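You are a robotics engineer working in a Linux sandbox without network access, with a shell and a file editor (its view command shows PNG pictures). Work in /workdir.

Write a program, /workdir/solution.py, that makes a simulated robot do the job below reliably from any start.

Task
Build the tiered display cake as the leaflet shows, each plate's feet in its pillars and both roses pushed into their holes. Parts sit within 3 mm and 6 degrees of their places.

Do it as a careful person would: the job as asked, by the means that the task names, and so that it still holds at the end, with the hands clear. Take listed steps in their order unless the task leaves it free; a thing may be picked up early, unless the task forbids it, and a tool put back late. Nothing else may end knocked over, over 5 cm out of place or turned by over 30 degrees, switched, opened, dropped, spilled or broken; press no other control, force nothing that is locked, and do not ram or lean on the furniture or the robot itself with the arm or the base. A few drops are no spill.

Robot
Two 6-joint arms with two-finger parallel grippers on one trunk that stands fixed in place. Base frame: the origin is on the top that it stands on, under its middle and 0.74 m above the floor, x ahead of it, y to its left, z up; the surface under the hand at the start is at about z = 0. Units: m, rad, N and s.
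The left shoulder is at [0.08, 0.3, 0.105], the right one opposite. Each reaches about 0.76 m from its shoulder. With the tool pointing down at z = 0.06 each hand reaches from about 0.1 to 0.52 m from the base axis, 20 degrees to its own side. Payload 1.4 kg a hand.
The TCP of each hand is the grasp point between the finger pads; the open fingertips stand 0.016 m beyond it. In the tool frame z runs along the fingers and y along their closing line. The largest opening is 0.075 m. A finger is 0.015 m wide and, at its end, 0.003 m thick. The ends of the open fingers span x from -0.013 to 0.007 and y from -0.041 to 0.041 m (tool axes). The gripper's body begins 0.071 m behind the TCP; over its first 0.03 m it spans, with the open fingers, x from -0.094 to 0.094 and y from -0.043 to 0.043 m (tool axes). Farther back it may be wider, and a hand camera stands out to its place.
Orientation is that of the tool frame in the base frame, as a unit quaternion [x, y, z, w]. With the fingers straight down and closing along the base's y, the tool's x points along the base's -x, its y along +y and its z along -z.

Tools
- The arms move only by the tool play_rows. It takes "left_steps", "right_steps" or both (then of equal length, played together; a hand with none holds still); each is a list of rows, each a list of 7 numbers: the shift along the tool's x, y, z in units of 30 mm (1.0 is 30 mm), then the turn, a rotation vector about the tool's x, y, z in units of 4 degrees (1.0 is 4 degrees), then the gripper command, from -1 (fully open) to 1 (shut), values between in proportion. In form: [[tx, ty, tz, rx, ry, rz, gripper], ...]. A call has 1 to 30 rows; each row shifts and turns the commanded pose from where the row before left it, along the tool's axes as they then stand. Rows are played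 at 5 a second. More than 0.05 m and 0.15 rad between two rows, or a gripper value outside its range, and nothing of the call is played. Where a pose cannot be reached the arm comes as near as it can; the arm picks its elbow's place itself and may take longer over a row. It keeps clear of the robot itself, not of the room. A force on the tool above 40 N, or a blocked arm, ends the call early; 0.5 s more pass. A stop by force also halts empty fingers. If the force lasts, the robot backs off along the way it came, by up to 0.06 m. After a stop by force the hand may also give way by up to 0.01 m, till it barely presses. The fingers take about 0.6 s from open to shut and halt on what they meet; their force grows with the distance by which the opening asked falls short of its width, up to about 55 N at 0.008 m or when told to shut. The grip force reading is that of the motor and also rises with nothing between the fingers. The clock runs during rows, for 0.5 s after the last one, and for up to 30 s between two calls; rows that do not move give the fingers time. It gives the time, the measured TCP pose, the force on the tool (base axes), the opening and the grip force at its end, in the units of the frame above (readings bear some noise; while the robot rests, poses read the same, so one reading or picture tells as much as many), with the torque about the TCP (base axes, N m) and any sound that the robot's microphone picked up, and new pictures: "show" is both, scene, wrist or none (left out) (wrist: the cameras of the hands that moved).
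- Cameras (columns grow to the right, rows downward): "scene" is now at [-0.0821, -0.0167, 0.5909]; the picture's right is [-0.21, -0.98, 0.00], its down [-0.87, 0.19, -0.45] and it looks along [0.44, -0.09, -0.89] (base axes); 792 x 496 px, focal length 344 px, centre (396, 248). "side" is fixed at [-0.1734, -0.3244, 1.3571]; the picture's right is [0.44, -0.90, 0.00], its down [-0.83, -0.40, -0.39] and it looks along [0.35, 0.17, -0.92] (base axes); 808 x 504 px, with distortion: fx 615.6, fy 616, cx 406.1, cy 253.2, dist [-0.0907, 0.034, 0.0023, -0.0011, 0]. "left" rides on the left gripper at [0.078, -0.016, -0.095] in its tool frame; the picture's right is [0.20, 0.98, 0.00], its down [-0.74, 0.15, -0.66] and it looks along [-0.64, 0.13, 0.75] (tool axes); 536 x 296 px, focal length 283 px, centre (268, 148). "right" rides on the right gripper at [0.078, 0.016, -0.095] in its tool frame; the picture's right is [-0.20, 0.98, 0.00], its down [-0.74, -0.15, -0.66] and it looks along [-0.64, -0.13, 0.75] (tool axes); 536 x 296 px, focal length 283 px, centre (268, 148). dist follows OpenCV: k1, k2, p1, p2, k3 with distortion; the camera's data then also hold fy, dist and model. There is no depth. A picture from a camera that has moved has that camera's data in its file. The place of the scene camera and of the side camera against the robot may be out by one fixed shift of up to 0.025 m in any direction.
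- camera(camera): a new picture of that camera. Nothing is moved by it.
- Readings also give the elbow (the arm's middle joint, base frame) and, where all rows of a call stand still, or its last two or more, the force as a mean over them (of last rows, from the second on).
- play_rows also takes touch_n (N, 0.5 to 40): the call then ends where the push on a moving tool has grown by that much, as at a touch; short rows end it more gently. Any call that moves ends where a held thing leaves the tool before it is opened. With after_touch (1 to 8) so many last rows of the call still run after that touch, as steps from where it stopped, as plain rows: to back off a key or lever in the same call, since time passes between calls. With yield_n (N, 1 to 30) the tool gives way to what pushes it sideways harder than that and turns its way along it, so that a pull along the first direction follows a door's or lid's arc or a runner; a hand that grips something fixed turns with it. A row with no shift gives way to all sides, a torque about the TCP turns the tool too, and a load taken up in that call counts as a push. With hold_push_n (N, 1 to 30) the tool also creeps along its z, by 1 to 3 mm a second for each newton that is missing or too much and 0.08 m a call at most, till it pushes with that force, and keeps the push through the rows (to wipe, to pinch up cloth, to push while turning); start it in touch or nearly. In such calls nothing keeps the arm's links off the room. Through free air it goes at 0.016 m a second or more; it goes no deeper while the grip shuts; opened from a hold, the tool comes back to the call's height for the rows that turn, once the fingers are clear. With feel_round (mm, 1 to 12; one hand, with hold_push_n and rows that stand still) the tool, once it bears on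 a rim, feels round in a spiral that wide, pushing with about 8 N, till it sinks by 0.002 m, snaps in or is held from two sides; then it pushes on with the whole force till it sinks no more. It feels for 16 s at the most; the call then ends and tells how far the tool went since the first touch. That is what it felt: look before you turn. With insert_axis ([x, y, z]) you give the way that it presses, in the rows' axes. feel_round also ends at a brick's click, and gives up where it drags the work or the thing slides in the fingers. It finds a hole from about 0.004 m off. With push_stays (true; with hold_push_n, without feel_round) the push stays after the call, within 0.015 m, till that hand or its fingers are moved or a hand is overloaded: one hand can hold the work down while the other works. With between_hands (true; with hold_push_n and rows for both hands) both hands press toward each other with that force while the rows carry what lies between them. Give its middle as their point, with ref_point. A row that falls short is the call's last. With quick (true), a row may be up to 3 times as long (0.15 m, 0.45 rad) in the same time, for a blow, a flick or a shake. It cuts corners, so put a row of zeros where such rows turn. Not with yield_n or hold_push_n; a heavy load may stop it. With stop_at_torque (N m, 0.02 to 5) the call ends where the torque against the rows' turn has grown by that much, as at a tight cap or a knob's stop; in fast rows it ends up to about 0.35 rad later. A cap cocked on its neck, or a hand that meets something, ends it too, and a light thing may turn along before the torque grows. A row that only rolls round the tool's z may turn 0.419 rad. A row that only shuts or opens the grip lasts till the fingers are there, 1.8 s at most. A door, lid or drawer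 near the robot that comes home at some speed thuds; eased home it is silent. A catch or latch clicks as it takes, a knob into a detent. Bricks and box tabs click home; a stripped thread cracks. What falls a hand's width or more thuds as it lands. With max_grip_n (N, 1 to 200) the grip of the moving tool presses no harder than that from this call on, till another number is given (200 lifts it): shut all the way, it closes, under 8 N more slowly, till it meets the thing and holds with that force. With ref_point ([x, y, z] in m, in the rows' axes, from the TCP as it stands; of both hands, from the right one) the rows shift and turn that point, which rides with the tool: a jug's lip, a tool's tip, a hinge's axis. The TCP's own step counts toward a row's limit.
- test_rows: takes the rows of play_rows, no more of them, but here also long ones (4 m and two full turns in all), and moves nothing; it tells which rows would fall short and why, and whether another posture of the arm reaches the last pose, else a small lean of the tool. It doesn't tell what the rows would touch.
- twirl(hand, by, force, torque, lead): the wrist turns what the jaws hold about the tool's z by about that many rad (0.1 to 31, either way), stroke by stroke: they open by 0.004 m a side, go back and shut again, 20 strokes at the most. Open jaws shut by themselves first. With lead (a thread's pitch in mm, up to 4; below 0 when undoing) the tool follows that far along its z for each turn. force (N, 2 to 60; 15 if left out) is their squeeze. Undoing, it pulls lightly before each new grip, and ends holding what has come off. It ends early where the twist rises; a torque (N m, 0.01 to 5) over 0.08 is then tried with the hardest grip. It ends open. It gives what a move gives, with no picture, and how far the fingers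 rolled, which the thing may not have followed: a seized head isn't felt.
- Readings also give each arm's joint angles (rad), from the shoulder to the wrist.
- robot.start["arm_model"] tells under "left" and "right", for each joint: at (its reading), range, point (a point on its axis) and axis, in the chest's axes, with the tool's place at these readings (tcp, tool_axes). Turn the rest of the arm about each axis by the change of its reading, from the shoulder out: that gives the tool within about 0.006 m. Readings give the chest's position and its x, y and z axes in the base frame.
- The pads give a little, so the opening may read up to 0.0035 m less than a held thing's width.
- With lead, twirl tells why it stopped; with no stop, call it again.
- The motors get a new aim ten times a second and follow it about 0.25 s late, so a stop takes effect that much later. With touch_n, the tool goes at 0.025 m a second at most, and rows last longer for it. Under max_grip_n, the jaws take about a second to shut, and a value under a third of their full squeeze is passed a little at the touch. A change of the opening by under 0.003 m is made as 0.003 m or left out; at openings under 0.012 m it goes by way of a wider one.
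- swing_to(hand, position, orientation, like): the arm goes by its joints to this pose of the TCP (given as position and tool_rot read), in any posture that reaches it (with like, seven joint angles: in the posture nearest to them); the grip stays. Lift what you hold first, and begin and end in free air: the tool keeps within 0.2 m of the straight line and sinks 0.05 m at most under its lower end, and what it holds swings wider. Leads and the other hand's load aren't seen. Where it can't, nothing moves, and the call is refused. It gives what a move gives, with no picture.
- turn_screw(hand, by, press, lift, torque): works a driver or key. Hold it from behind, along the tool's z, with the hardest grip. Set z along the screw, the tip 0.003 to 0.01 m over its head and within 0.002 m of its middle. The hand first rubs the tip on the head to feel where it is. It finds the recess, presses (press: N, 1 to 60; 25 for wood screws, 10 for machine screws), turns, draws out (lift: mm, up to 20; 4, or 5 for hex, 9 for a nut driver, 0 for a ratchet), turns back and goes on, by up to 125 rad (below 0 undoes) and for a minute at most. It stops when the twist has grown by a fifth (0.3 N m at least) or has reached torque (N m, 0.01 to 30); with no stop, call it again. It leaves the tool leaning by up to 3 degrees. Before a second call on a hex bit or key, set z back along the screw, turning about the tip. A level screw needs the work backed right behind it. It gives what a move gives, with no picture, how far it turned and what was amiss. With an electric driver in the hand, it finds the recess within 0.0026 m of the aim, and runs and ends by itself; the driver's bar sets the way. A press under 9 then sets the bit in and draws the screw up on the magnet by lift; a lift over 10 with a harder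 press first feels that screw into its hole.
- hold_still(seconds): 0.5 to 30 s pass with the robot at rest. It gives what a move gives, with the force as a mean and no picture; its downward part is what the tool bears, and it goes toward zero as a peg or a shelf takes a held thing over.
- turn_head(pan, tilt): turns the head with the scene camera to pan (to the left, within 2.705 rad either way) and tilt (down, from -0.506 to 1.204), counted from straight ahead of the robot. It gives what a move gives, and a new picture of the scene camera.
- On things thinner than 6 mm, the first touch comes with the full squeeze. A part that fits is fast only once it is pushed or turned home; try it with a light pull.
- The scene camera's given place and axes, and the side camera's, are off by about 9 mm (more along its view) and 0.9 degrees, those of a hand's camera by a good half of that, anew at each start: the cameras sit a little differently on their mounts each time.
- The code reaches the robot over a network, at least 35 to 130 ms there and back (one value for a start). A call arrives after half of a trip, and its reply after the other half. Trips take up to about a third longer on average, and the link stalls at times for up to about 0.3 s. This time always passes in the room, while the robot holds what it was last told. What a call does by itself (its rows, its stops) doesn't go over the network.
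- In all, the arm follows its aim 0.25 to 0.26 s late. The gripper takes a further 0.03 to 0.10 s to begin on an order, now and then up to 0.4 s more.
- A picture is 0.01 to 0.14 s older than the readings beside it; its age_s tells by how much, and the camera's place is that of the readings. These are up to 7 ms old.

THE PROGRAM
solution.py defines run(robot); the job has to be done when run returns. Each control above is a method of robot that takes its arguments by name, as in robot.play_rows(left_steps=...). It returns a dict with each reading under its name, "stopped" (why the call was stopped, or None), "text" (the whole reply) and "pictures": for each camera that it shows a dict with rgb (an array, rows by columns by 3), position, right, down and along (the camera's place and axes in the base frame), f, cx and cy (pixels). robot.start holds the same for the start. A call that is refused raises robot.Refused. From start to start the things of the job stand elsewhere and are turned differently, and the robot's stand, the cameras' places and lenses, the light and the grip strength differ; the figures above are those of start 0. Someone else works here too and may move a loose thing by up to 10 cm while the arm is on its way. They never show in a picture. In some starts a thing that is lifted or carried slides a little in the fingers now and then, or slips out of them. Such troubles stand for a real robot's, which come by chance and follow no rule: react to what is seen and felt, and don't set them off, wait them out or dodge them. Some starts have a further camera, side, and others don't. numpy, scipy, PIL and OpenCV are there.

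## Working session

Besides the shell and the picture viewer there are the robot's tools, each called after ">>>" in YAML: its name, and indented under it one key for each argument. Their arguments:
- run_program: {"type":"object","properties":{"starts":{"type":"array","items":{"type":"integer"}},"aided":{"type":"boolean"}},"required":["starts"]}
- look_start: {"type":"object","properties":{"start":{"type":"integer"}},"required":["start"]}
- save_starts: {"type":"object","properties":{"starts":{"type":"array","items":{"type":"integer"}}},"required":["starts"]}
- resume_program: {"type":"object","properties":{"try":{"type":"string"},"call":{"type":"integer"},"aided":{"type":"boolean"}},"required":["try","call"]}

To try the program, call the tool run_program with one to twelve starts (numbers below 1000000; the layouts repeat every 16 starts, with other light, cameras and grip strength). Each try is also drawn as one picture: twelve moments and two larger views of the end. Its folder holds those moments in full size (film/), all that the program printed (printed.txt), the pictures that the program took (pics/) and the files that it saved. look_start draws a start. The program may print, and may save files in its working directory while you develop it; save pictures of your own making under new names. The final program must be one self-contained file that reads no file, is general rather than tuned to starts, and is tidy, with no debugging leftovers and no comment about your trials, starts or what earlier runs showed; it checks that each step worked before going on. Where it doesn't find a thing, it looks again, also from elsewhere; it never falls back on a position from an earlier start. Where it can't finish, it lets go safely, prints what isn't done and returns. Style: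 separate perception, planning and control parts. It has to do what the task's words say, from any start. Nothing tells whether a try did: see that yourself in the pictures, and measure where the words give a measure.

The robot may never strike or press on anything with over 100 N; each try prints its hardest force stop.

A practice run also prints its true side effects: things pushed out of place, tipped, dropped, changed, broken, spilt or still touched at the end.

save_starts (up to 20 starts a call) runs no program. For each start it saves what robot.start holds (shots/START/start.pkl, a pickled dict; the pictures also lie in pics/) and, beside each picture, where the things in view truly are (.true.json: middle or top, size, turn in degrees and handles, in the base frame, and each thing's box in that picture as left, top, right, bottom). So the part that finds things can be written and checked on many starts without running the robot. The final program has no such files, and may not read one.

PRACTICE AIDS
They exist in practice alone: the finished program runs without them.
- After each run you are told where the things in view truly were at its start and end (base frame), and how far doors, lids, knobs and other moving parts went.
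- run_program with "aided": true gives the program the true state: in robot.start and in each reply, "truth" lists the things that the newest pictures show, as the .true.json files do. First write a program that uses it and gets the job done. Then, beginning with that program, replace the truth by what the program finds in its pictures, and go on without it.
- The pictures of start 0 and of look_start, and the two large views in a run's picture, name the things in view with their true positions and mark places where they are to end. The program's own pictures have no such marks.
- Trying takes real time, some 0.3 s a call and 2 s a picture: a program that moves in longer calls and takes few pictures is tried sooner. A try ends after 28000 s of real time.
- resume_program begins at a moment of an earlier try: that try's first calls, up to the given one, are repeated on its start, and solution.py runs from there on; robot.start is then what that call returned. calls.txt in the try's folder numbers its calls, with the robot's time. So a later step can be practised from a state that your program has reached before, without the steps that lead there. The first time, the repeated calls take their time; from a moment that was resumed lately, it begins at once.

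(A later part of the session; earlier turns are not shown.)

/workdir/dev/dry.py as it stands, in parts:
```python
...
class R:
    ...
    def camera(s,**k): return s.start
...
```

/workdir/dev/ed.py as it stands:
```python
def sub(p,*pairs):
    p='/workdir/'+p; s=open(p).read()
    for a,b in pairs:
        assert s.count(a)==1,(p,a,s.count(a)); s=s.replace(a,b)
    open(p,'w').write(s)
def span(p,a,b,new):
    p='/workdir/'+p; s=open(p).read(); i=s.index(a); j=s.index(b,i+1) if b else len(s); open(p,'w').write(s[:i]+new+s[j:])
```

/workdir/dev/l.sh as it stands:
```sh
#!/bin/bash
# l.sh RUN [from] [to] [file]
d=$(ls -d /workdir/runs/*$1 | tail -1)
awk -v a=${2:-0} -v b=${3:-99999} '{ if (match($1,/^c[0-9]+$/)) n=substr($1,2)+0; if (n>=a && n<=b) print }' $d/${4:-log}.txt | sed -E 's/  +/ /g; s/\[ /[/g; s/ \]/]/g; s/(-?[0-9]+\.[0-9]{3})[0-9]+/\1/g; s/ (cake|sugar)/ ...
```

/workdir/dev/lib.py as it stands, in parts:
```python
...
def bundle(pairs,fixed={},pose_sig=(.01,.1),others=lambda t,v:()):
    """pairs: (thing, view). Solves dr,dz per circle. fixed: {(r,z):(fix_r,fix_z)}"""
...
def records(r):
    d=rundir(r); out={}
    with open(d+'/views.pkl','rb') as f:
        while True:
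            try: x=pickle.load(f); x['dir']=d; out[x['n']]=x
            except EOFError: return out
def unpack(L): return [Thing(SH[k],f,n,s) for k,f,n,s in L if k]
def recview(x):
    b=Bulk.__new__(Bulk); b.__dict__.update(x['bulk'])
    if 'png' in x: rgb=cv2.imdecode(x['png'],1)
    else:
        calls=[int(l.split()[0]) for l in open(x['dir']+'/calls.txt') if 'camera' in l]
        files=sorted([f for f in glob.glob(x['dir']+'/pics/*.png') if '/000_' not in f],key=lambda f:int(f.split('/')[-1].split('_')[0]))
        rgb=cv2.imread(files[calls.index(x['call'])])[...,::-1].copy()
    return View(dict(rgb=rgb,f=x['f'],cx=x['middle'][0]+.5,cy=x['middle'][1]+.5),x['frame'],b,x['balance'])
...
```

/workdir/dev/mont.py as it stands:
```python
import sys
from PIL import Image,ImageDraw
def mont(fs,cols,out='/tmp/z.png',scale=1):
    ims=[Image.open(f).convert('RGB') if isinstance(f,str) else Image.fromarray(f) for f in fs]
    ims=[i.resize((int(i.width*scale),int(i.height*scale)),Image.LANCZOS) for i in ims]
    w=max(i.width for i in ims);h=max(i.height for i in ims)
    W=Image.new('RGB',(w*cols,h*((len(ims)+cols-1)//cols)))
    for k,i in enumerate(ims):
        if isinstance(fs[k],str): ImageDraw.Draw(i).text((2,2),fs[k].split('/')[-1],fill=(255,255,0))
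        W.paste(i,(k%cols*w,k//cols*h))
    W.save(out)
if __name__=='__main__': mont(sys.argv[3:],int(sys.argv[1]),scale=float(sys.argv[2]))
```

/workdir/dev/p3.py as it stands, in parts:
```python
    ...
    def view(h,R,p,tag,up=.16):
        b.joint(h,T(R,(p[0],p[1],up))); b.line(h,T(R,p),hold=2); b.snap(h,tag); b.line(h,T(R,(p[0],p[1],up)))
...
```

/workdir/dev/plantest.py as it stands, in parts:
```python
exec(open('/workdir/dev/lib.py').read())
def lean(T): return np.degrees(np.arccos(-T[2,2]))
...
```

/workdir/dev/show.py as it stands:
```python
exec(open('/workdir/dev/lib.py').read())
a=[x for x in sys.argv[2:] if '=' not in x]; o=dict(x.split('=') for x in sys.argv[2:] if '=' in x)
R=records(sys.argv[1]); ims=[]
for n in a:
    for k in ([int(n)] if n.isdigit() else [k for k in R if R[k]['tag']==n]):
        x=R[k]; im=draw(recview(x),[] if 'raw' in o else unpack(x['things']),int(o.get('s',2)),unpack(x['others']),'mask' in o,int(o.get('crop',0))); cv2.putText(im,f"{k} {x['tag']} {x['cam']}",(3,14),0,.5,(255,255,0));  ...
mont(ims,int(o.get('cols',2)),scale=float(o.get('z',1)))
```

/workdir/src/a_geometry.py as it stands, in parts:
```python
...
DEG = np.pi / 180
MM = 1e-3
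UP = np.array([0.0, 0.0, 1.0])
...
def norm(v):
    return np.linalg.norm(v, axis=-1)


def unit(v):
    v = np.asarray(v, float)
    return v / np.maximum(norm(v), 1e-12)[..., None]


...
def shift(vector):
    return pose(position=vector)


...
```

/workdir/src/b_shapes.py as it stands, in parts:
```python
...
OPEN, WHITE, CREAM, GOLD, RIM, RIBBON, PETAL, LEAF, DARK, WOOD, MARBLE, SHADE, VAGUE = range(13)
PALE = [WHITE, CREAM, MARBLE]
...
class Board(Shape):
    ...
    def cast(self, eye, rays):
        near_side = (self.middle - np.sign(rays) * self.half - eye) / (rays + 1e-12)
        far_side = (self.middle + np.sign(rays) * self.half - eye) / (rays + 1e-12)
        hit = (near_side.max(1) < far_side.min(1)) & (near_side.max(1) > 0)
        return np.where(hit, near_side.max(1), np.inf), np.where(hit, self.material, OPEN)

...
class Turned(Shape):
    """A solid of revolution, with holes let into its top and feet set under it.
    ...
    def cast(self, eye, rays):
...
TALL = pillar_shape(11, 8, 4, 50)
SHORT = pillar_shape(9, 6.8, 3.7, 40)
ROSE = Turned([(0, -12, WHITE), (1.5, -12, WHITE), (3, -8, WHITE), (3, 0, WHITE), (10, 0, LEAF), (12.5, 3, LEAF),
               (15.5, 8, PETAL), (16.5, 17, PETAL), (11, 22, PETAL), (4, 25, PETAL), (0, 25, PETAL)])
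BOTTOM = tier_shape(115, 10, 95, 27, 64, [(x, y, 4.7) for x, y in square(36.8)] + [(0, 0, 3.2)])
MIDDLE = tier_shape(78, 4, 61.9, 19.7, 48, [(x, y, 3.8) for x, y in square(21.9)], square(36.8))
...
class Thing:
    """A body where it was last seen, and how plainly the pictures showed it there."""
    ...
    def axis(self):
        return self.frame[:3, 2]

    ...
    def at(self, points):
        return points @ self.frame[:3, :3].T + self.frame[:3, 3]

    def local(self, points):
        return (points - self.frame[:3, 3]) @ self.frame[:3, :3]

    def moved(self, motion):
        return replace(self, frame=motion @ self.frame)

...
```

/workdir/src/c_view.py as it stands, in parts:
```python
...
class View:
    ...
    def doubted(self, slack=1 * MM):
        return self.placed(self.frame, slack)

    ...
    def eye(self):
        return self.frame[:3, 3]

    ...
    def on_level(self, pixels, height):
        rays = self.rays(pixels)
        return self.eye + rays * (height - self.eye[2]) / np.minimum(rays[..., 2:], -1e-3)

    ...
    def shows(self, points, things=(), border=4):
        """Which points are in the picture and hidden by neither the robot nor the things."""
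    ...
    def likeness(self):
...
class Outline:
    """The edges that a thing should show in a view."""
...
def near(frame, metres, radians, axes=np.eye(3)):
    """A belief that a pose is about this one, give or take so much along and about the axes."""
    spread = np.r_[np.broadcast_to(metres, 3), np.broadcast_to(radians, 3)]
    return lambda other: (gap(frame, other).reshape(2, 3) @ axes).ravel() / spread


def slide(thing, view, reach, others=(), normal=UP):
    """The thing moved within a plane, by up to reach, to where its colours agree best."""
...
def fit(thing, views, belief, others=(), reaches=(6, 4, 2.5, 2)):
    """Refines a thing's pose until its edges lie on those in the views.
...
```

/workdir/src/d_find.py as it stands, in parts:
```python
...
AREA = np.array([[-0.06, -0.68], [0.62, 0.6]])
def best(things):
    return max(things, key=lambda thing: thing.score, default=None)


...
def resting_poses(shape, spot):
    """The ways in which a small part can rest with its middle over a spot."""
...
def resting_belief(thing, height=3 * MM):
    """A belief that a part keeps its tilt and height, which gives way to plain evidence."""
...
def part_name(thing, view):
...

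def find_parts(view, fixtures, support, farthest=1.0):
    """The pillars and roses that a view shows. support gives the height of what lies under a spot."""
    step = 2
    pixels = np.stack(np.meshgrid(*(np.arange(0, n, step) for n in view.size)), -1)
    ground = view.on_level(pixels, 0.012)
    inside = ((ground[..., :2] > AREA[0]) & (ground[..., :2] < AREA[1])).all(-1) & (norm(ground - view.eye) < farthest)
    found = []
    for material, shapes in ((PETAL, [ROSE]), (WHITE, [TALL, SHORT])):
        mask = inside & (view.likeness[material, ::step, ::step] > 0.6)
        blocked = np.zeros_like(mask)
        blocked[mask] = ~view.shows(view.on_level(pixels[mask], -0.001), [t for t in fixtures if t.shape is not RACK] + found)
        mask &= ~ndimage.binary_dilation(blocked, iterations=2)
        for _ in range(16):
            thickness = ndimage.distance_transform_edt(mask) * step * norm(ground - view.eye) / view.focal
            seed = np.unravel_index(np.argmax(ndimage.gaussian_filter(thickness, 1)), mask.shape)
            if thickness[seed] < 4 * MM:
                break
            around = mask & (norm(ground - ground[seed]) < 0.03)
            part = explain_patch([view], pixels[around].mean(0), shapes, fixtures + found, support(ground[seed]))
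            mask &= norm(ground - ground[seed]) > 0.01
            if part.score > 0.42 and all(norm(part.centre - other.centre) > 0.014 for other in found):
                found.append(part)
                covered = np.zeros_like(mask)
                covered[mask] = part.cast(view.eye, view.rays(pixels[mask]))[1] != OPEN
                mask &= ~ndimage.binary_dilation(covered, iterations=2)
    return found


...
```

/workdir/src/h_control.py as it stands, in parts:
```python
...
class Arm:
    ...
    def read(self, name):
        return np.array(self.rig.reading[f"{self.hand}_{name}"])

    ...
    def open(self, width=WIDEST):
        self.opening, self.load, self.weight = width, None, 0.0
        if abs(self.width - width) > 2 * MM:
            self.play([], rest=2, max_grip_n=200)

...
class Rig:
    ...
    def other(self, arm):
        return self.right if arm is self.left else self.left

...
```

View /tmp/z.png

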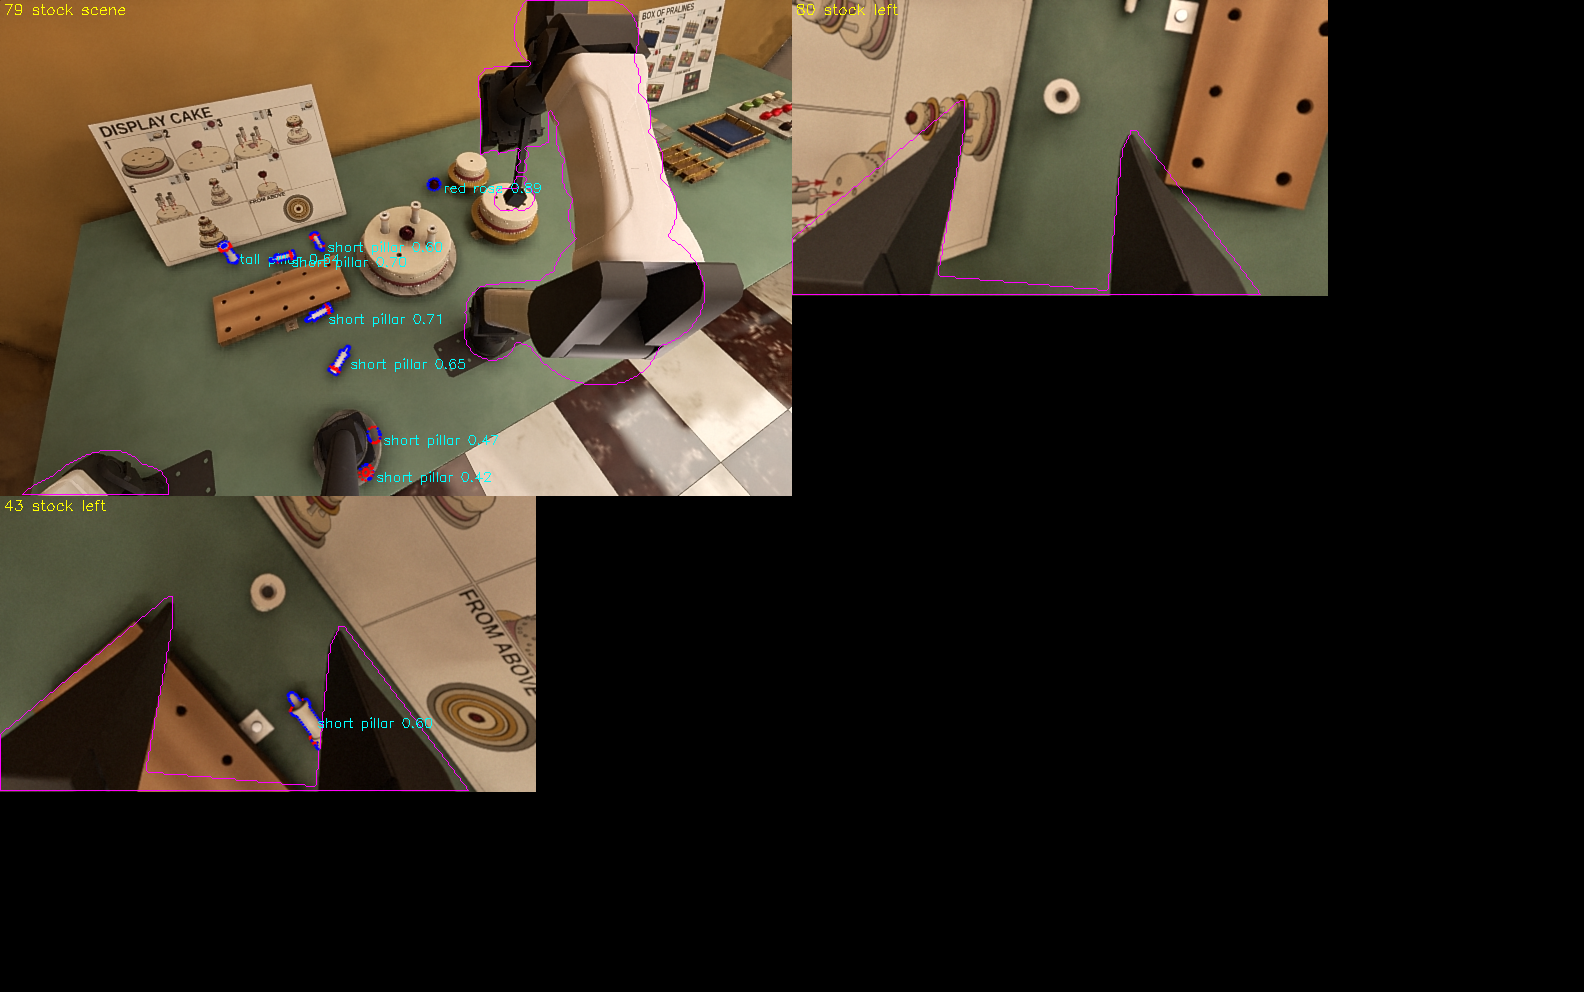

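```bash
cd /workdir && W=190 dev/l.sh 022_start3 118 386 | grep -vE "anchor|^ " | grep -E "SETB|!!|pick|onward|check |aimed|tier" | head -60; dev/l.sh 022_start3 370 386 trace | cut -c1-190 | head -8
```

```text
c118 !! play_rows None [left hand out of reach, approached as far as the arm can: row 9 (row 9: the arm would meet the other arm; short by .011 m and .017 rad)] 
c119 SETBACK the left arm's move ended early: out of reach 
c126 pick right .012 .038 [-.011 .157 -.987] [-.173 -. -.984 .007 . .051] 
c138 onward right 0 False [.127 -.110 -.985] [.343 -.236 .113] 
c151 aimed [-.163 .383 -.463 -.009 -.115 .] 
c158 check <tall pillar [.344 -.238 .082] tilt 1.0 az -46 s .60> [-.174 -.358 -.264 .710 .679 -.000] TRUE tall pillar [.347, -.237, .083] tilt 0 yaw -146.0 #50 #51
c164 pick left .227 .038 [.627 .095 -.773] [-.642 -. -.766 .028 . .041] 
c178 onward left 0 False [-.023 -.659 -.751] [.345 -.158 .114] 
c195 aimed [-1.042 -1.772 .779 -.931 -.602 -.] 
c204 aimed [1.113 -.642 .548 .381 .417 -.] 
c213 aimed [-1.658 -1.183 -3.215 .606 -.307 .] 
c220 check <tall pillar [.345 -.163 .082] tilt 2.1 az -82 s .59> [.133 1.437 .393 2.081 .287 -.005] TRUE tall pillar [.347, -.163, .083] tilt 0 yaw 158.0 #65 #66
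c227 pick right .014 .038 [.049 .161 -.985] [-.173 . -.984 .007 . .051] 
c240 onward right 0 False [.172 -.084 -.981] [.268 -.236 .115] 
c259 aimed [-.262 -.583 -.438 .207 -.236 .] 
c267 check <tall pillar [.271 -.237 .082] tilt .7 az -52 s .59> [-.372 .062 .089 .542 .422 -.000] TRUE tall pillar [.273, -.237, .083] tilt 0 yaw 96.0 #76 #77
c274 pick right .014 .038 [.126 .111 -.985] [-.173 -. -.984 .007 -. .051] 
c285 onward right 0 False [.157 .109 -.981] [.269 -.165 .114] 
c296 aimed [.158 .335 .598 .361 -.386 .] 
c303 check <tall pillar [.271 -.163 .082] tilt .8 az -84 s .60> [.543 .880 .274 .761 .080 .000] TRUE tall pillar [.273, -.163, .083] tilt 0 yaw 28.0 #87 #88
c303 checkpoint 5 middle tier 
c306 tier located <middle tier [.287 -.450 .063] tilt .2 az -26 s .77> TRUE middle tier [.29, -.45, .063] tilt 0 yaw -90.0 #89
c306 pick right 7.24 .02 [.996 .072 -.052] [. .998 -.052 .074 -.002 .000] 
c324 onward left 4.15 True [.508 -.861 .] [.413 .213 .129] 
c336 held <middle tier [.358 .186 .146] tilt 3.0 az 67 s .51> [8.132 9.648 -1.146 -2.804 1.099 .790] TRUE middle tier [.361, .189, .147] tilt 3 yaw -28.0 #91 #92
c336 onward left 4.17 True [.521 -.853 .] [.430 .219 .136] 
c343 held <middle tier [.369 .182 .155] tilt .5 az -130 s .52> [.908 2.276 -.548 .203 -.101 -.240] TRUE middle tier [.371, .183, .157] tilt 1 yaw -29.0 #93 #94
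c356 onward left 0 False [.863 -.504 .001] [.345 -.136 .116] 
c363 SETBACK no camera can get a sight of the place 
c363 onward left 0 False [.863 -.504 .001] [.345 -.136 .116] 
c373 SETBACK no camera can get a sight of the place 
c373 onward left 0 False [.863 -.504 .001] [.345 -.136 .116] 
c379 SETBACK no camera can get a sight of the place 
c379 onward left 0 False [.863 -.504 .001] [.345 -.136 .116] 
c386 SETBACK no camera can get a sight of the place 
<run_path>.Setback: the middle tier could not be put in place
c370 left settle [345.8 -136.6 149.3] lead [1.3 -.4 30.3 -5.6 -1.7 -.2] q [-62. 23. 132. -65. 32. -90.] [.2 -1.3 -.9 -2.8 -.3 -1.3] F [.1 -.6 -2.7] w .003
c371 left settle [345.4 -137.5 149.6] lead [.9 -.1 31. -5.4 -2. .] q [-62. 23. 132. -65. 32. -90.] [.1 -1.4 -.8 -3. -. -.9] F [-.4 -1. -1.8] w .003
c372 right travel [266.8 -255.8 224.5] lead [.5 1.1 3.8 -.4 -.4 .2] q [26. -27. 105. 79. -3. -70.] [.7 .2 -.9 .4 -.7 .2] F [.7 .3 .5] w .075
c374 right travel [279.9 -390. 265.8] lead [.7 -.2 8.5 -.4 -1.3 -.5] q [-25. -30. 102. 64. 6. -6.] [.1 -.1 -1.4 .1 -.3 .5] F [1. 1. -1.] w .075
c375 left travel [346. -138.4 167.6] lead [-.2 1.3 34.6 -6.1 -2.1 .1] q [-62. 23. 131. -68. 32. -91.] [-.1 -1.6 -1. -3.3 .3 -1.1] F [-.5 .5 -2.9] w .003
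c376 left settle [347.4 -137.9 154.2] lead [-.9 .1 26.2 -4.9 -1.5 -.1] q [-62. 23. 131. -65. 32. -90.] [-.1 -1.2 -.4 -2.8 .1 -1.1] F [.4 -.2 -1.2] w .003
c377 left settle [345.2 -137. 151.3] lead [-1.4 -.5 30. -5.3 -1.9 -.3] q [-62. 23. 132. -65. 32. -90.] [-.1 -1.5 -.5 -3.1 -.2 -.9] F [.1 -.2 -4.2] w .003
c378 right travel [266.1 -255.7 227.3] lead [1.2 1.4 2.5 -.3 -.4 .2] q [26. -27. 104. 80. -3. -70.] [.7 .3 -.6 .1 -.6 .2] F [.3 -.3 -.1] w .075
```

```bash
cd /workdir && dev/l.sh 022_start3 114 120 trace | cut -c1-170; dev/l.sh 022_start3 183 215 trace | cut -c1-170;  dev/l.sh 022_start3 316 337 trace | cut -c1-170; python3 dev/show.py 022_start3 91 92 s=2 cols=1
```

```text
c114 right open [304.1 -194.5 88.9] lead [2.8 2.5 1.5 .9 -.6 -.1] q [33. -3. 116. 66. -30. 90.] [-.1 -.1 -.3 -.6 .4 -.] F [-.3 .3 -.2] w .040
c115 right glide [303.1 -195.3 121.3] lead [3.4 .3 6.9 .5 -1. -.2] q [33. -3. 109. 74. -30. 90.] [-.3 -.4 -1.2 .4 -.1 -.] F [-1. -.3 -1.8] w .040
c119 left travel [204.2 -112.8 296.3] lead [.8 .6 5.8 -.8 -.2 .2] q [-70. -17. 129. -16. 13. -93.] [.1 -.2 -.3 -.3 . -.1] F [-.4 1.1 -.3] w .075
c120 left travel [278.7 390.7 269.1] lead [1.8 -.5 5.2 .3 -.7 -.2] q [25. -30. 101. 64. -6. 6.] [-.3 .2 -1. . . -.1] F [1. -.6 -.9] w .075
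c183 left glide [346. -160.3 134.8] lead [3.8 -.8 7.2 -1.1 -.4 .2] q [-53. 43. 49. 56. -25. 31.] [.4 -.1 -1. -. -.4 -.] F [1.7 -2. .9] w .018
c184 left settle [347.8 -159.8 135.2] lead [5. .2 11. -1.3 -.9 .4] q [-53. 43. 49. 56. -24. 30.] [.4 -.6 -.9 -.1 -. -.] F [-1.6 1.1 -1.6] w .018
c185 left settle [347.9 -159.3 139.2] lead [3.7 . 9.9 -1.3 -.6 .1] q [-53. 42. 48. 56. -25. 30.] [.4 -.5 -.8 -. -.4 .2] F [-1. .5 -2.2] w .018
c186 left settle [348.2 -159.2 137.5] lead [4.4 -.1 5.7 -.9 -.5 .3] q [-53. 43. 49. 56. -25. 30.] [.4 -.2 -.5 -.3 -.2 -.] F [.2 -.2 -.4] w .018
c187 left glide [347.8 -159. 130.3] lead [4.1 -.4 10.2 -1.5 -1. .4] q [-53. 42. 50. 55. -25. 30.] [.4 -1. .1 -.9 -.1 -.1] F [-5.3 5.8 -3.8] w .018
c188 left settle [348.9 -159.3 130.7] lead [4.3 .3 9.9 -1.1 -1.1 .4] q [-53. 42. 51. 54. -24. 30.] [.3 -.8 -.3 -.4 .2 .] F [1.2 -2.2 -.1] w .018
c189 left settle [348.3 -158.3 131.5] lead [2.9 -1.1 6.9 -1.1 -.6 -.] q [-53. 42. 51. 54. -24. 31.] [.3 -.3 -.6 -.2 -.3 .1] F [-1.2 .9 -1.4] w .018
c190 left settle [348.8 -159.7 133.6] lead [2.6 -1.3 4.8 -.9 -.3 .3] q [-53. 42. 51. 54. -25. 30.] [.2 -.2 -.3 -.5 -.2 -.3] F [. -.6 -.9] w .018
c191 left settle [348.3 -158.9 130.1] lead [2.8 -1. 5.1 -.8 -.5 .3] q [-53. 42. 51. 54. -25. 30.] [.2 -.3 -.2 -.5 -. -.2] F [-1.5 2.2 -.7] w .018
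c192 left settle [348. -159. 128.9] lead [2.2 -1.2 8.8 -1.2 -.7 .1] q [-53. 42. 51. 54. -25. 30.] [.2 -.6 -.5 -.3 -.2 -.1] F [.9 -.9 .3] w .018
c193 left settle [348. -158.5 130.1] lead [2.7 -1.3 9.1 -1.2 -1. -.1] q [-53. 42. 51. 54. -25. 30.] [.1 -.6 -.6 -.3 -. .2] F [-1.6 .8 -.9] w .018
c196 left glide [347.2 -158.2 129.] lead [1.9 -2.7 9.5 -1.4 -1. -.3] q [-53. 40. 55. 51. -24. 30.] [. -.5 -.7 -.4 -.2 .3] F [6.9 -9.2 3.6] w .018
c197 left settle [346. -159.8 131.8] lead [1.2 -2.7 6.2 -1.1 -.6 -.4] q [-53. 41. 54. 52. -25. 30.] [. -.3 -.4 -.5 -.4 .2] F [-2.6 1.8 -2.] w .018
c198 left settle [347.3 -159.8 129.6] lead [1.3 -1.8 9.6 -1.3 -.9 .1] q [-53. 41. 54. 51. -24. 30.] [. -.9 -. -.7 -.1 -.1] F [.8 -1. .1] w .018
c199 left settle [346.7 -160. 129.9] lead [-.2 -.7 9.9 -1.2 -.6 -.1] q [-53. 41. 54. 51. -25. 30.] [. -1. -. -.3 -.3 -.1] F [2.3 -2.8 .3] w .018
c200 left settle [345.6 -158.3 129.4] lead [1.5 -1.5 10.7 -1.2 -.9 .1] q [-53. 40. 55. 51. -25. 30.] [. -.8 -.5 -.3 . -.1] F [1.4 -2.5 .1] w .018
c201 left settle [345.5 -158.7 130.1] lead [2.3 -2.1 9.8 -1.1 -.9 .2] q [-53. 40. 55. 51. -25. 30.] [. -.4 -.9 -.1 .1 -.1] F [-1.2 1.2 -1.] w .018
c202 left settle [345.5 -158.7 130.1] lead [2.8 -2.4 10.1 -1.1 -1. .2] q [-53. 40. 55. 51. -25. 30.] [. -.3 -1.2 -. .2 -.1] F [-1.1 1.1 -.9] w .018
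c205 left glide [347.4 -160.4 136.1] lead [3. -1.3 4.7 -.7 -.3 .1] q [-53. 41. 52. 53. -24. 30.] [.2 .2 -1.1 .2 -.2 .] F [-1.4 2.1 -.6] w .018
c206 left settle [345.6 -159.3 126.1] lead [3.9 -1. 7.1 -1. -.6 .1] q [-53. 42. 52. 53. -25. 30.] [.3 -.1 -.9 -. -.3 .1] F [-2.4 2.3 -.3] w .018
c207 left settle [349.1 -161.9 133.2] lead [3. -.2 10.4 -1.4 -.9 .] q [-53. 42. 51. 53. -25. 30.] [.3 -.9 -.2 -.5 -.3 .2] F [-1.2 .5 -.9] w .018
c208 left settle [348.2 -160.3 130.2] lead [2.1 .3 10.1 -1.3 -.6 -.] q [-53. 42. 52. 53. -25. 30.] [.3 -.9 -.1 -.3 -.4 .2] F [1.1 -1.8 -.3] w .018
c209 left settle [346.7 -158.2 129.2] lead [2.5 -.7 11. -1.1 -.8 .] q [-53. 41. 53. 53. -25. 30.] [.2 -.5 -1.2 .4 -.2 .1] F [3.8 -3.9 .9] w .018
c210 left settle [347.6 -158.4 132.5] lead [2. -2. 7.2 -.8 -.7 -.2] q [-53. 41. 52. 53. -25. 30.] [. . -1.3 .3 -.1 .2] F [-.2 -.1 -.6] w .018
c211 left settle [348. -159. 133.7] lead [.7 -2.4 5.3 -.9 -.5 -.2] q [-53. 42. 51. 54. -25. 30.] [-. -.2 -.3 -.4 -.3 .] F [-.7 2.1 -.4] w .018
c214 left glide [346.8 -159.7 114.2] lead [1.4 -3.2 7. -.9 -1.3 -.] q [-53. 41. 57. 49. -24. 30.] [-.3 -.6 -.2 -.8 .5 .1] F [2.6 -1.2 2.4] w .018
c215 left press [346.8 -159.4 113.6] lead [-2.2 1.3 -7.2 1.2 .4 .2] q [-53. 41. 57. 50. -24. 30.] [-.3 .5 .2 .4 .5 -.2] F [-2.5 1.5 .9] w .018
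c316 right settle [294. -537.7 44.9] lead [.9 -1.2 5.1 -1.3 -.3 .2] q [-76. 35. 145. -72. 80. 72.] [.1 -1. -.2 -.1 . -.] F [-.1 -.1 -1.5] w .019
c317 right settle [294. -537.5 44.2] lead [.9 -1.5 4.6 -1.2 -.3 .] q [-76. 35. 145. -72. 80. 72.] [.1 -.7 -.1 -.7 -. .4] F [-1.2 -.1 2.] w .019
c318 right glide [293.5 -524.6 43.2] lead [1.2 -.4 5.7 -1.4 -.3 -.3] q [-76. 35. 148. -75. 80. 73.] [.2 -1.2 .4 -1.2 -.5 .6] F [.4 -.7 -.3] w .019
c319 right settle [293.5 -524.6 44.7] lead [-.7 .6 5.4 -1. -.3 -.1] q [-76. 35. 148. -77. 80. 74.] [-.1 -1.2 .5 -.7 -. .3] F [-.2 -1. -.9] w .019
c320 right settle [292.9 -523.1 44.9] lead [-.7 -.4 4. -.8 -.1 -.2] q [-76. 35. 148. -77. 80. 74.] [-.2 -1.3 .3 .8 -.1 -.5] F [-.5 -.2 1.4] w .019
c321 right settle [292.8 -523.7 44.2] lead [-. -2.7 4.1 -1. -.3 -.3] q [-76. 34. 148. -75. 79. 73.] [-.2 -.7 -.1 -.6 -.2 .4] F [-.2 -.7 -.1] w .019
c322 right grip [292.6 -523.9 44.3] lead [.2 -2.5 4.1 -1. -.1 -.4] q [-76. 35. 148. -76. 80. 73.] [-.1 -1.1 -.1 .4 -.3 -.3] F [. -.1 1.3] w .003
c323 right bear [292.6 -524.6 44.8] lead [-.8 .4 8.1 .2 -.4 .4] q [-76. 35. 148. -76. 80. 75.] [-.1 -1.5 .2 .1 .6 1.5] F [-.5 . -1.6] w .003
c324 right glide [292.1 -524.2 67.8] lead [.1 1.1 8.4 -.1 -.3 .5] q [-76. 28. 149. -70. 80. 75.] [.1 -1.8 .1 .6 .5 1.] F [2.4 -3.2 -6.5] w .003
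c325 left travel [281.2 390.6 269.] lead [-.6 -.4 5.4 .3 -1. .6] q [25. -30. 101. 64. -6. 6.] [-.2 -.5 -.5 -.1 .5 -.7] F [.6 -2. .] w .075
c329 right travel [418.4 143.7 143.1] lead [.2 4.1 25.5 3. -1.7 -.1] q [39. 36. 112. -57. 27. 89.] [.4 -1.2 -1.3 -1.4 -.6 1.3] F [-1. -.3 -1.1] w .003
c330 right settle [416.8 147. 131.4] lead [1.3 3.7 23.9 2.8 -1.7 -.] q [40. 36. 112. -54. 26. 88.] [.3 -1. -1.3 -1.4 -.2 1.2] F [. -.8 -.2] w .003
c331 right settle [415.4 147.2 130.2] lead [3.2 1.7 24.5 3.1 -1.3 -.1] q [40. 36. 112. -54. 27. 88.] [-.1 -1. -1.3 -1.5 . 1.7] F [-.2 .5 -1.6] w .003
c332 right settle [417.2 146.3 129.3] lead [3.7 1.6 26.3 3.2 -1.7 -.1] q [40. 36. 112. -55. 26. 89.] [-.1 -1.1 -1.4 -1.5 .1 1.5] F [-3.2 -1.6 1.1] w .003
c333 left travel [269.3 216.8 199.7] lead [.1 -2.8 1.8 -.4 -.2 -.2] q [-6. -21. 107. 70. -21. -2.] [-.5 -. -.3 -.1 -.2 -.5] F [.6 .6 .8] w .075
c335 left travel [280.9 298.5 125.3] lead [.3 .4 .9 -.4 -.3 .3] q [32. -19. 130. 72. -58. 105.] [.3 -. . .1 -.4 .1] F [.1 -.6 -.1] w .075
c337 left travel [278.2 389.5 267.4] lead [2.3 .7 6.9 .7 -1.1 .4] q [26. -30. 101. 65. -6. 6.] [-.5 .1 -1.1 -.3 .8 -.5] F [1.2 -.5 -.9] w .075
```

View /tmp/z.png

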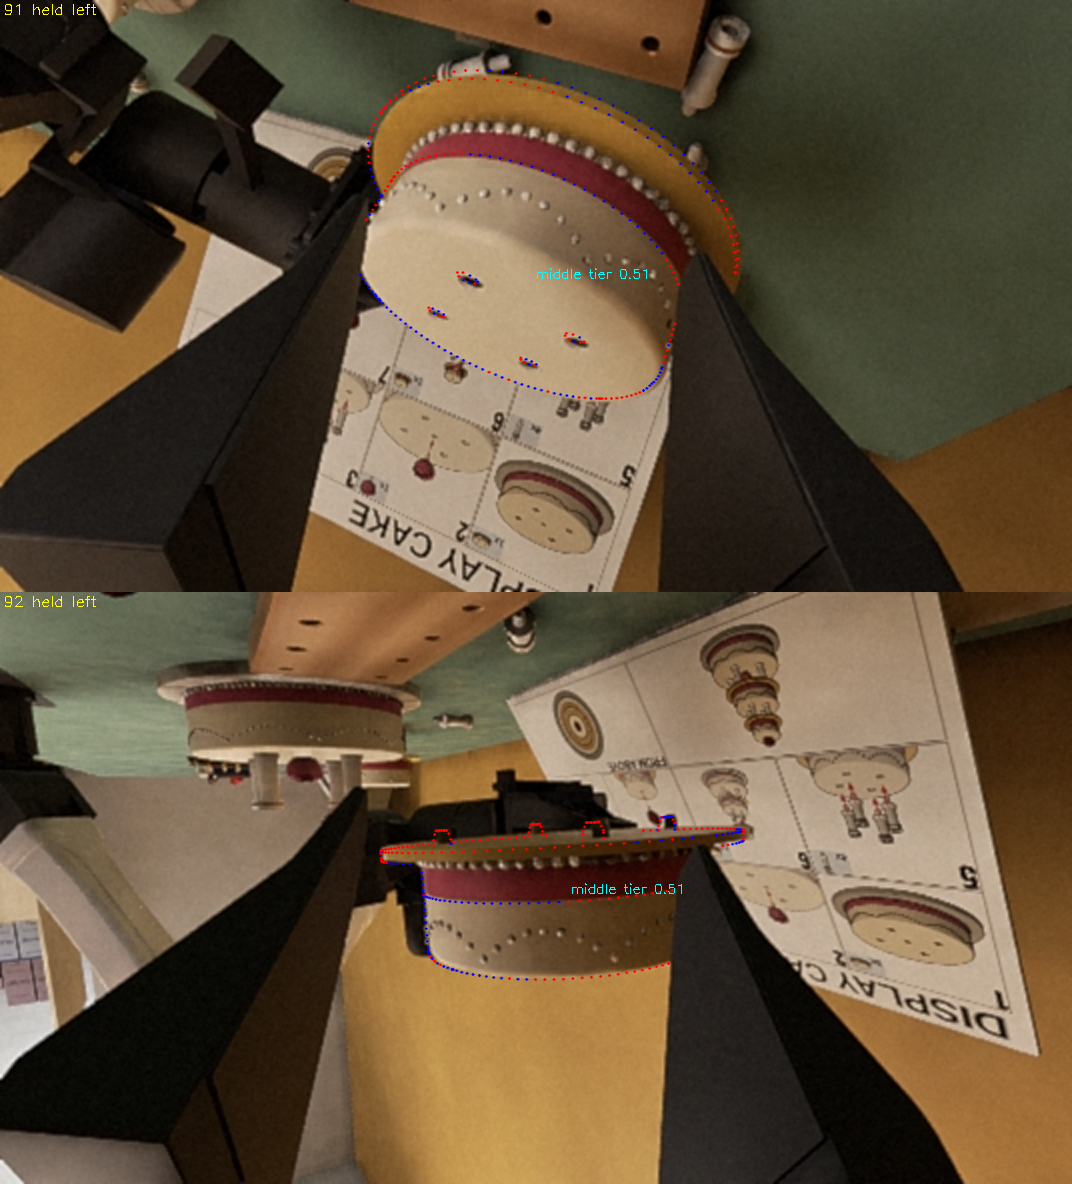

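```bash
cd /workdir && for r in 022_start3 022_start5 021_start0; do echo $r; W=250 dev/l.sh $r | grep -E "held <(tall|short|midd|top)" | sed -E 's/held <([a-z]+) [a-z]+ \[[^]]*\]/\1/; s/TRUE.*tilt/T/; s/yaw.*//; s/az -?[0-9]+ //' | awk '{print}' | sed -E 's/(\.[0-9])[0-9]+ /\1 /g' | paste - - ; done
```

```text
022_start3
c138 tall tilt 1.5 s .75> [-.6 -.0 .6 -.1 .8 -.013] T 1 	c143 tall tilt .0 s .58> [-.0 .1 .1 -.1 -.1 .002] T 1 
c151 tall tilt .1 s .61> [-.1 -.2 .3 -.0 .1 -.000] T 1 	c178 tall tilt 2.8 s .68> [-.2 .3 -.0 .4 1.3 -.012] T 1 
c182 tall tilt 1.6 s .58> [-1.8 -.5 .3 -1.1 -.9 .009] T 2 	c195 tall tilt 1.1 s .56> [1.0 .6 -.1 .7 .4 -.014] T 1 
c204 tall tilt .6 s .50> [-.2 .1 .1 -.3 -.5 .008] T 2 	c213 tall tilt .7 s .52> [.7 .6 .1 -.5 .4 .008] T 2 
c240 tall tilt 1.6 s .74> [.3 .1 -.2 -1.1 .1 .003] T 0 	c247 tall tilt .9 s .55> [-.3 -.2 1.1 -.1 -.5 .] T 2 
c259 tall tilt .3 s .55> [-.6 .7 .3 -.0 .0 .] T 1 	c285 tall tilt 2.1 s .64> [-.1 1.1 .5 .3 1.5 -.026] T 1 
c290 tall tilt .8 s .64> [-.3 .2 .9 .1 -.9 .01] T 2 	c296 tall tilt .5 s .66> [.1 -.0 -.2 -.3 .2 -.003] T 1 
c336 middle tilt 3.0 s .51> [8.1 9.6 -1.1 -2.8 1.0 .790] T 3 	c343 middle tilt .5 s .52> [.9 2.2 -.5 .2 -.1 -.240] T 1 
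022_start5
c155 tall tilt 1.8 s .63> [.2 .7 .8 -.6 -.8 .013] T 1 	c161 tall tilt .6 s .48> [-.2 .2 .4 -.3 -.3 -.005] T 2 
c170 tall tilt .4 s .53> [.3 -.4 -.3 .2 .3 .004] T 1 	c204 tall tilt 2.0 s .71> [-1.3 .2 .9 .5 1.1 -.022] T 1 
c209 tall tilt .3 s .61> [-.3 -.1 .6 .1 -.3 .005] T 1 	c220 tall tilt .3 s .63> [.3 .1 -.0 -.3 .1 -.003] T 1 
c248 tall tilt 1.6 s .72> [-.0 -.3 .1 -.4 .4 .008] T 0 	c253 tall tilt .5 s .56> [-.5 -.6 .5 -.0 -.2 -.001] T 1 
c266 tall tilt .5 s .62> [.0 .7 .5 .1 -.2 -.001] T 1 	c273 tall tilt .1 s .61> [-.1 .0 -.0 .0 .0 .000] T 1 
021_start0
c332 middle tilt 3.0 s .61> [-.8 .6 -3.2 -2.9 -.9 .298] T 3 	c344 middle tilt .5 s .57> [-1.2 -.4 .1 -.3 .1 -.585] T 0 
c376 middle tilt .9 s .70> [.2 -.0 -1.8 .9 -.4 -.119] T 1 	c387 middle tilt .4 s .66> [.2 .0 .4 .0 -.0 .073] T 0 
c412 short tilt 92.9 s .42> [-1.6 2.9 .0 .6 .2 .758] T 91 	c418 short tilt 1.1 s .56> [-1.4 -2.0 2.6 1.1 -.6 -.009] T 2 
c428 short tilt 1.1 s .54> [-.7 .0 .0 1.0 .5 -.010] T 1 	c449 short tilt 92.0 s .68> [.1 -.1 .4 -.0 .0 -.198] T 91 
c457 short tilt 2.1 s .37> [-.4 -.8 -.0 -1.5 1.0 .000] T 1 	c469 short tilt 1.2 s .38> [.3 .3 .1 .2 -1.0 .005] T 1 
c494 short tilt 91.9 s .58> [.9 .0 .5 .1 -.6 -.516] T 91 	c501 short tilt 1.8 s .55> [.1 -.8 .0 -1.8 .6 -.000] T 1 
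c511 short tilt 1.3 s .58> [.3 .1 .0 -.8 .4 -.011] T 1 	c541 short tilt 93.8 s .64> [-.8 .1 1.5 -1.1 .0 -.742] T 93 
c549 short tilt .9 s .51> [-.5 -1.3 2.8 .5 .5 -.009] T 1 	c554 short tilt 2.0 s .54> [-.8 -.1 -.3 -.8 -1.8 .024] T 2 
c594 top tilt 2.9 s .55> [.9 -2.9 .8 -1.5 2.2 -.246] T 3 	c605 top tilt .5 s .38> [1.8 1.7 -1.5 .4 .2 .092] T 1 
c608 top tilt .3 s .39> [-.0 -.0 .2 -.3 -.0 .008] T 1 	
```

```bash
cd /workdir && cat > solution.py <<'E'
def run(robot):
    o=robot.camera(camera='right')
    print([(t['name'],t['centre'],t['yaw'],t['tilt']) for t in o['truth'] if 'middle' in t['name']], o['right_position'], o['right_tool_rot'])
E
sed -n '322,331p' runs/022_start3/calls.txt | cut -c1-100
```

```text
322 658.6 s play_rows
323 659.8 s play_rows
324 662.1 s play_rows
325 670.1 s play_rows
326 677.1 s play_rows
327 683.7 s play_rows
328 690.4 s play_rows
329 693.4 s play_rows
330 694.7 s play_rows
331 695.7 s play_rows
```

>>> resume_program:
  try: "022_start3"
  call: 324
  aided: true

```text
start 3: the program crashed; ended at 662 s after 1 calls; force stops 0; side effects: cake middle is still touched; picture: runs/023_start3/film.png
truly, at the start (base frame, m): middle cake tier middle [0.29, -0.45, 0.063], turned -90.0 degrees; top cake tier middle [0.455, -0.455, 0.06], turned -90.0 degrees; tall pillar middle [0.125, -0.009, 0.032], turned -15.0 degrees; short pillar middle [0.358, 0.223, 0.009], turned -100.0 degrees; tall pillar middle [0.15, 0.091, 0.032], turned -163.0 degrees; short pillar middle [0.431, 0.229, 0.009], turned 91.0 degrees; tall pillar middle [0.237, 0.028, 0.032], turned 28.0 degrees; short pillar middle [0.395, 0.09, 0.009], turned 31.0 degrees; tall pillar middle [0.423, 0.16, 0.032], turned -102.0 degrees; short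 pillar middle [0.499, -0.285, 0.009], turned 81.0 degrees; pink sugar rose middle [0.435, 0.098, 0.019], turned -135.0 degrees; red sugar rose middle [0.201, 0.152, 0.019], turned 151.0 degrees; bottom cake tier middle [0.31, -0.2, 0.032], turned -90.0 degrees; leaflet middle [0.592, 0.063, 0.133], turned -86.0 degrees
truly, at the end (base frame, m): middle cake tier middle [0.29, -0.45, 0.09], turned -90.0 degrees; top cake tier middle [0.455, -0.455, 0.06], turned -90.0 degrees; tall pillar middle [0.347, -0.237, 0.083], turned -146.0 degrees; short pillar middle [0.358, 0.223, 0.009], turned -100.0 degrees; tall pillar middle [0.273, -0.237, 0.083], turned 96.0 degrees; short pillar middle [0.431, 0.229, 0.009], turned 91.0 degrees; tall pillar middle [0.273, -0.163, 0.083], turned 28.0 degrees; short pillar middle [0.395, 0.09, 0.009], turned 31.0 degrees; tall pillar middle [0.347, -0.164, 0.083], turned 158.0 degrees; short pillar middle [0.499, -0.285, 0.009], turned 81.0 degrees; pink sugar rose middle [0.31, -0.2, 0.07], turned 115.0 degrees; red sugar rose middle [0.201, 0.152, 0.019], turned 151.0 degrees; bottom cake tier middle [0.31, -0.2, 0.032], turned -90.0 degrees; leaflet middle [0.592, 0.063, 0.133], turned -86.0 degrees
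Traceback (most recent call last):
  File "solution.py", line 3, in run
    print([(t['name'],t['centre'],t['yaw'],t['tilt']) for t in o['truth'] if 'middle' in t['name']], o['right_position'], o['right_tool_rot'])
                                                                                                     ~^^^^^^^^^^^^^^^^^^
KeyError: 'right_position'
```

```bash
cd /workdir && cat > /tmp/r4.py <<'E'
exec(open('/workdir/dev/lib.py').read())
R2=Turned(eval(sys.argv[1]))
sets=[('020_start0',[[35,36],[37,38]]),('021_start0',[[67,68],[69,70]]),('022_start1',[[35,36],[37,38],[39,40],[41,42]]),('022_start3',[[35,36],[37,38]]),('022_start5',[[35,36],[37,38],[39,40]])]
pairs=[]
for r,ns in sets:
    R=records(r)
    for n in ns:
        vs=[recview(R[k]).doubted(.3*MM) for k in n]; x=R[n[0]]; t=replace(unpack(x['things'])[0],shape=R2); ot=unpack(x['others'])
        tr=min(x['truth'],key=lambda u:norm(t.centre-u['centre']))
        b=fit(t,vs,near(t.frame,2*MM,6*DEG),ot,(8,5,3,2,2,2))
        print(r,n,'true',tr['tilt'],'el %.0f'%np.degrees(np.arcsin(min(unit(v.eye-t.centre)[2] for v in vs))),'(%.1f %.1f|%.2f)'%(*np.degrees(b.axis[:2]),b.score),'=> %.1f'%np.degrees(norm(b.axis[:2])))
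        pairs+=[(b,v) for v in vs if unit(v.eye-t.centre)[2]<.45]
bundle(pairs,{(2.8,0):(0,1),(0,-13):(1,1),(16.5,17):(1,0),(10,0):(0,1)},(.001,.02))
E
python3 /tmp/r4.py "[(0,-13,WHITE),(1.3,-13,WHITE),(2.8,-9,WHITE),(2.8,0,WHITE),(10,0,LEAF),(12,2.8,LEAF),(13.5,4,PETAL),(15.3,8,PETAL),(16.5,17,PETAL),(11.5,21.5,PETAL),(5,24,PETAL),(0,24,PETAL)]"
```

```text
020_start0 [35, 36] true 5 el 20 (1.8 -3.6|0.39) => 4.0
020_start0 [37, 38] true 2 el 23 (2.0 3.5|0.31) => 4.0
021_start0 [67, 68] true 6 el 9 (-4.1 -2.3|0.56) => 4.7
021_start0 [69, 70] true 3 el 14 (-2.7 -0.9|0.56) => 2.8
022_start1 [35, 36] true 7 el 10 (5.2 -0.9|0.55) => 5.3
022_start1 [37, 38] true 8 el 14 (8.0 -2.1|0.49) => 8.2
022_start1 [39, 40] true 9 el 10 (4.3 -8.0|0.56) => 9.1
022_start1 [41, 42] true 9 el 13 (6.6 -6.5|0.52) => 9.2
022_start3 [35, 36] true 6 el 21 (-0.4 2.7|0.43) => 2.7
022_start3 [37, 38] true 2 el 24 (3.2 -4.1|0.39) => 5.2
022_start5 [35, 36] true 5 el 10 (-0.2 2.3|0.45) => 2.3
022_start5 [37, 38] true 4 el 14 (-0.4 0.7|0.40) => 0.8
022_start5 [39, 40] true 3 el 14 (0.2 -1.9|0.43) => 1.9
views 20 holes +0.00±4.47 feet +0.00±4.47
  (  1.3,-13.0) -> r 1.44±0.35 z -13.21±0.28  n 104 plain 0.43 med 0.55
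  (  2.8, -9.0) -> r 2.72±0.25 z -8.15±0.98  n 33 plain 0.35 med 0.27
  (  2.8,  0.0) -> r 2.45±1.99 z -0.00±0.00  n 2 plain 0.54 med 0.05
  ( 10.0,  0.0) -> r 9.89±0.23 z 0.00±0.00  n 262 plain 0.48 med 0.19
  ( 12.0,  2.8) -> r 11.96±0.44 z 3.00±0.21  n 245 plain 0.58 med 0.41
  ( 13.5,  4.0) -> r 13.23±0.18 z 3.10±0.27  n 123 plain 0.82 med 0.35
  ( 15.3,  8.0) -> r 15.19±0.15 z 8.05±0.45  n 61 plain 0.94 med 0.52
  ( 16.5, 17.0) -> r 16.50±0.00 z 17.26±0.25  n 131 plain 0.45 med 1.04
  ( 11.5, 21.5) -> r 12.58±0.55 z 21.34±0.36  n 132 plain 0.44 med 0.76
  (  5.0, 24.0) -> r 5.99±1.17 z 23.12±0.30  n 82 plain 0.45 med 0.74
```

```bash
cd /workdir && python3 - <<'E'
exec(open('dev/ed.py').read())
span('src/b_shapes.py',"ROSE = Turned(","BOTTOM = ","""ROSE = Turned([(0, -13, WHITE), (1.4, -13, WHITE), (2.8, -9, WHITE), (2.8, 0, WHITE), (10, 0, LEAF), (12, 3, LEAF),
               (13.2, 3, PETAL), (15.2, 8, PETAL), (16.5, 17, PETAL), (12, 21.5, PETAL), (4, 24.5, PETAL), (0, 24.5, PETAL)])
""")
span('src/d_find.py',"def find_parts(",None,'''def backdrop(eye, rays, things):
    """How far each ray goes before it meets one of the things or the table, and what it meets."""
    distances, materials = eye[2] / np.maximum(-rays[:, 2], 1e-3), np.full(len(rays), OPEN)
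    for thing in things:
        ahead = np.flatnonzero(norm(np.cross(thing.centre - eye, rays)) < thing.shape.reach)
        distance, material = thing.cast(eye, rays[ahead])
        nearer = distance < distances[ahead]
        distances[ahead[nearer]], materials[ahead[nearer]] = distance[nearer], material[nearer]
    return distances, materials


def levels_under(view, pixel, fixtures):
    """The heights of the faces on which a part that is seen at a pixel may lie."""
    def over(thing, height, beyond):
        return thing.shape.distance(thing.local(view.on_level(pixel, height + 0.012) - 0.013 * UP)) < beyond

    levels = [0.0] + [face + thing.frame[2, 3] for thing in fixtures for face in thing.shape.faces
                      if over(thing, face + thing.frame[2, 3], 0.01)]
    return [level for level in levels if not any(over(thing, level + 5 * MM, -3 * MM) and over(thing, level + 0.019, 0) for thing in fixtures)] or [0.0]


def find_parts(view, fixtures, farthest=1.0):
    """The pillars and roses that a view shows. Before a cake, only its gold band gives a pillar away."""
    step = 2
    pixels = np.stack(np.meshgrid(*(np.arange(0, n, step) for n in view.size)), -1)
    rays = view.rays(pixels)
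    distance, behind = (x.reshape(pixels.shape[:2]) for x in backdrop(view.eye, rays.reshape(-1, 3), fixtures))
    ground = view.eye + distance[..., None] * rays
    inside = (((ground[..., :2] > AREA[0]) & (ground[..., :2] < AREA[1])).all(-1) & (norm(ground) > 0.07)
              & (distance < farthest))
    inside[inside] = view.shows(ground[inside] - 2 * MM * UP, [thing for thing in fixtures if not thing.shape.faces])
    found = []
    for material, shapes, alike, thinnest in ((PETAL, [ROSE], [RIBBON, PETAL, LEAF], 4 * MM),
                                              (WHITE, [TALL, SHORT], PALE + [VAGUE, DARK], 4 * MM),
                                              (GOLD, [TALL, SHORT], [OPEN, WOOD, GOLD, RIM, WHITE, LEAF, DARK, VAGUE], 1 * MM)):
        mask = ndimage.binary_fill_holes((view.likeness[material, ::step, ::step] > 0.6) & ndimage.binary_erosion(
            inside & ~np.isin(behind, alike), iterations=2))
        for _ in range(16 if material == WHITE else 3):
            for part in found:
                covered = np.zeros_like(mask)
                covered[mask] = part.cast(view.eye, rays[mask])[1] != OPEN
                mask &= ~ndimage.binary_dilation(covered, iterations=2)
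            thickness = ndimage.distance_transform_edt(mask) * step * distance / view.focal
            seed = np.unravel_index(np.argmax(ndimage.gaussian_filter(thickness, 1) * mask), mask.shape)
            if thickness[seed] < thinnest:
                break
            apart = norm(rays - rays[seed]) * distance[seed]
            pixel = pixels[mask & (apart < (0.012 if material == GOLD else 0.03))].mean(0)
            part = explain_patch([view], pixel, shapes, fixtures + found, levels_under(view, pixel, fixtures), material == GOLD)
            mask &= apart > 0.01
            if part.score > 0.42 and all(norm(part.centre - other.centre) > 0.014 for other in found + fixtures):
                found.append(part)
    return found


def explain_patch(views, pixel, shapes, others, levels, is_band=False):
    """The part and pose that best account for a patch of the first view, and suit the other views."""
    fits = []
    for level in levels:
        guesses = []
        for shape in shapes:
            for frame in resting_poses(shape, UP * level):
                guess = Thing(shape, frame)
                mark = guess.at(UP * (shape.top - 6 * MM)) if is_band else guess.centre
                guess = guess.moved(shift(views[0].on_level(pixel, mark[2]) - mark))
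                guess = slide(guess, views[0], 0.01 if is_band else 0.018, others)
                guess.score += sum(slide(guess, view, 2.5 * MM, others).score for view in views[1:])
                guesses.append(guess)
        guesses.sort(key=lambda thing: -thing.score)
        fits += [fit(guess, views, resting_belief(guess), others, (4, 2.5, 1.5)) for guess in guesses[:12 if is_band else 5]]
    return best(replace(part, score=part.score * min(1.0, 0.3 + Outline(part, views[0], others).share),
                        name=part_name(part, views[0])) for part in fits)
''')
E
grep -n "self.material\b\|self.material " src/b_shapes.py
```

```text
27:        self.half, self.material = MM * np.array(size) / 2, material
34:        return np.where(hit, near_side.max(1), np.inf), np.where(hit, self.material, OPEN)
58:        self.material = profile[int(np.argmax(self.profile[:, 1]))][2]
```

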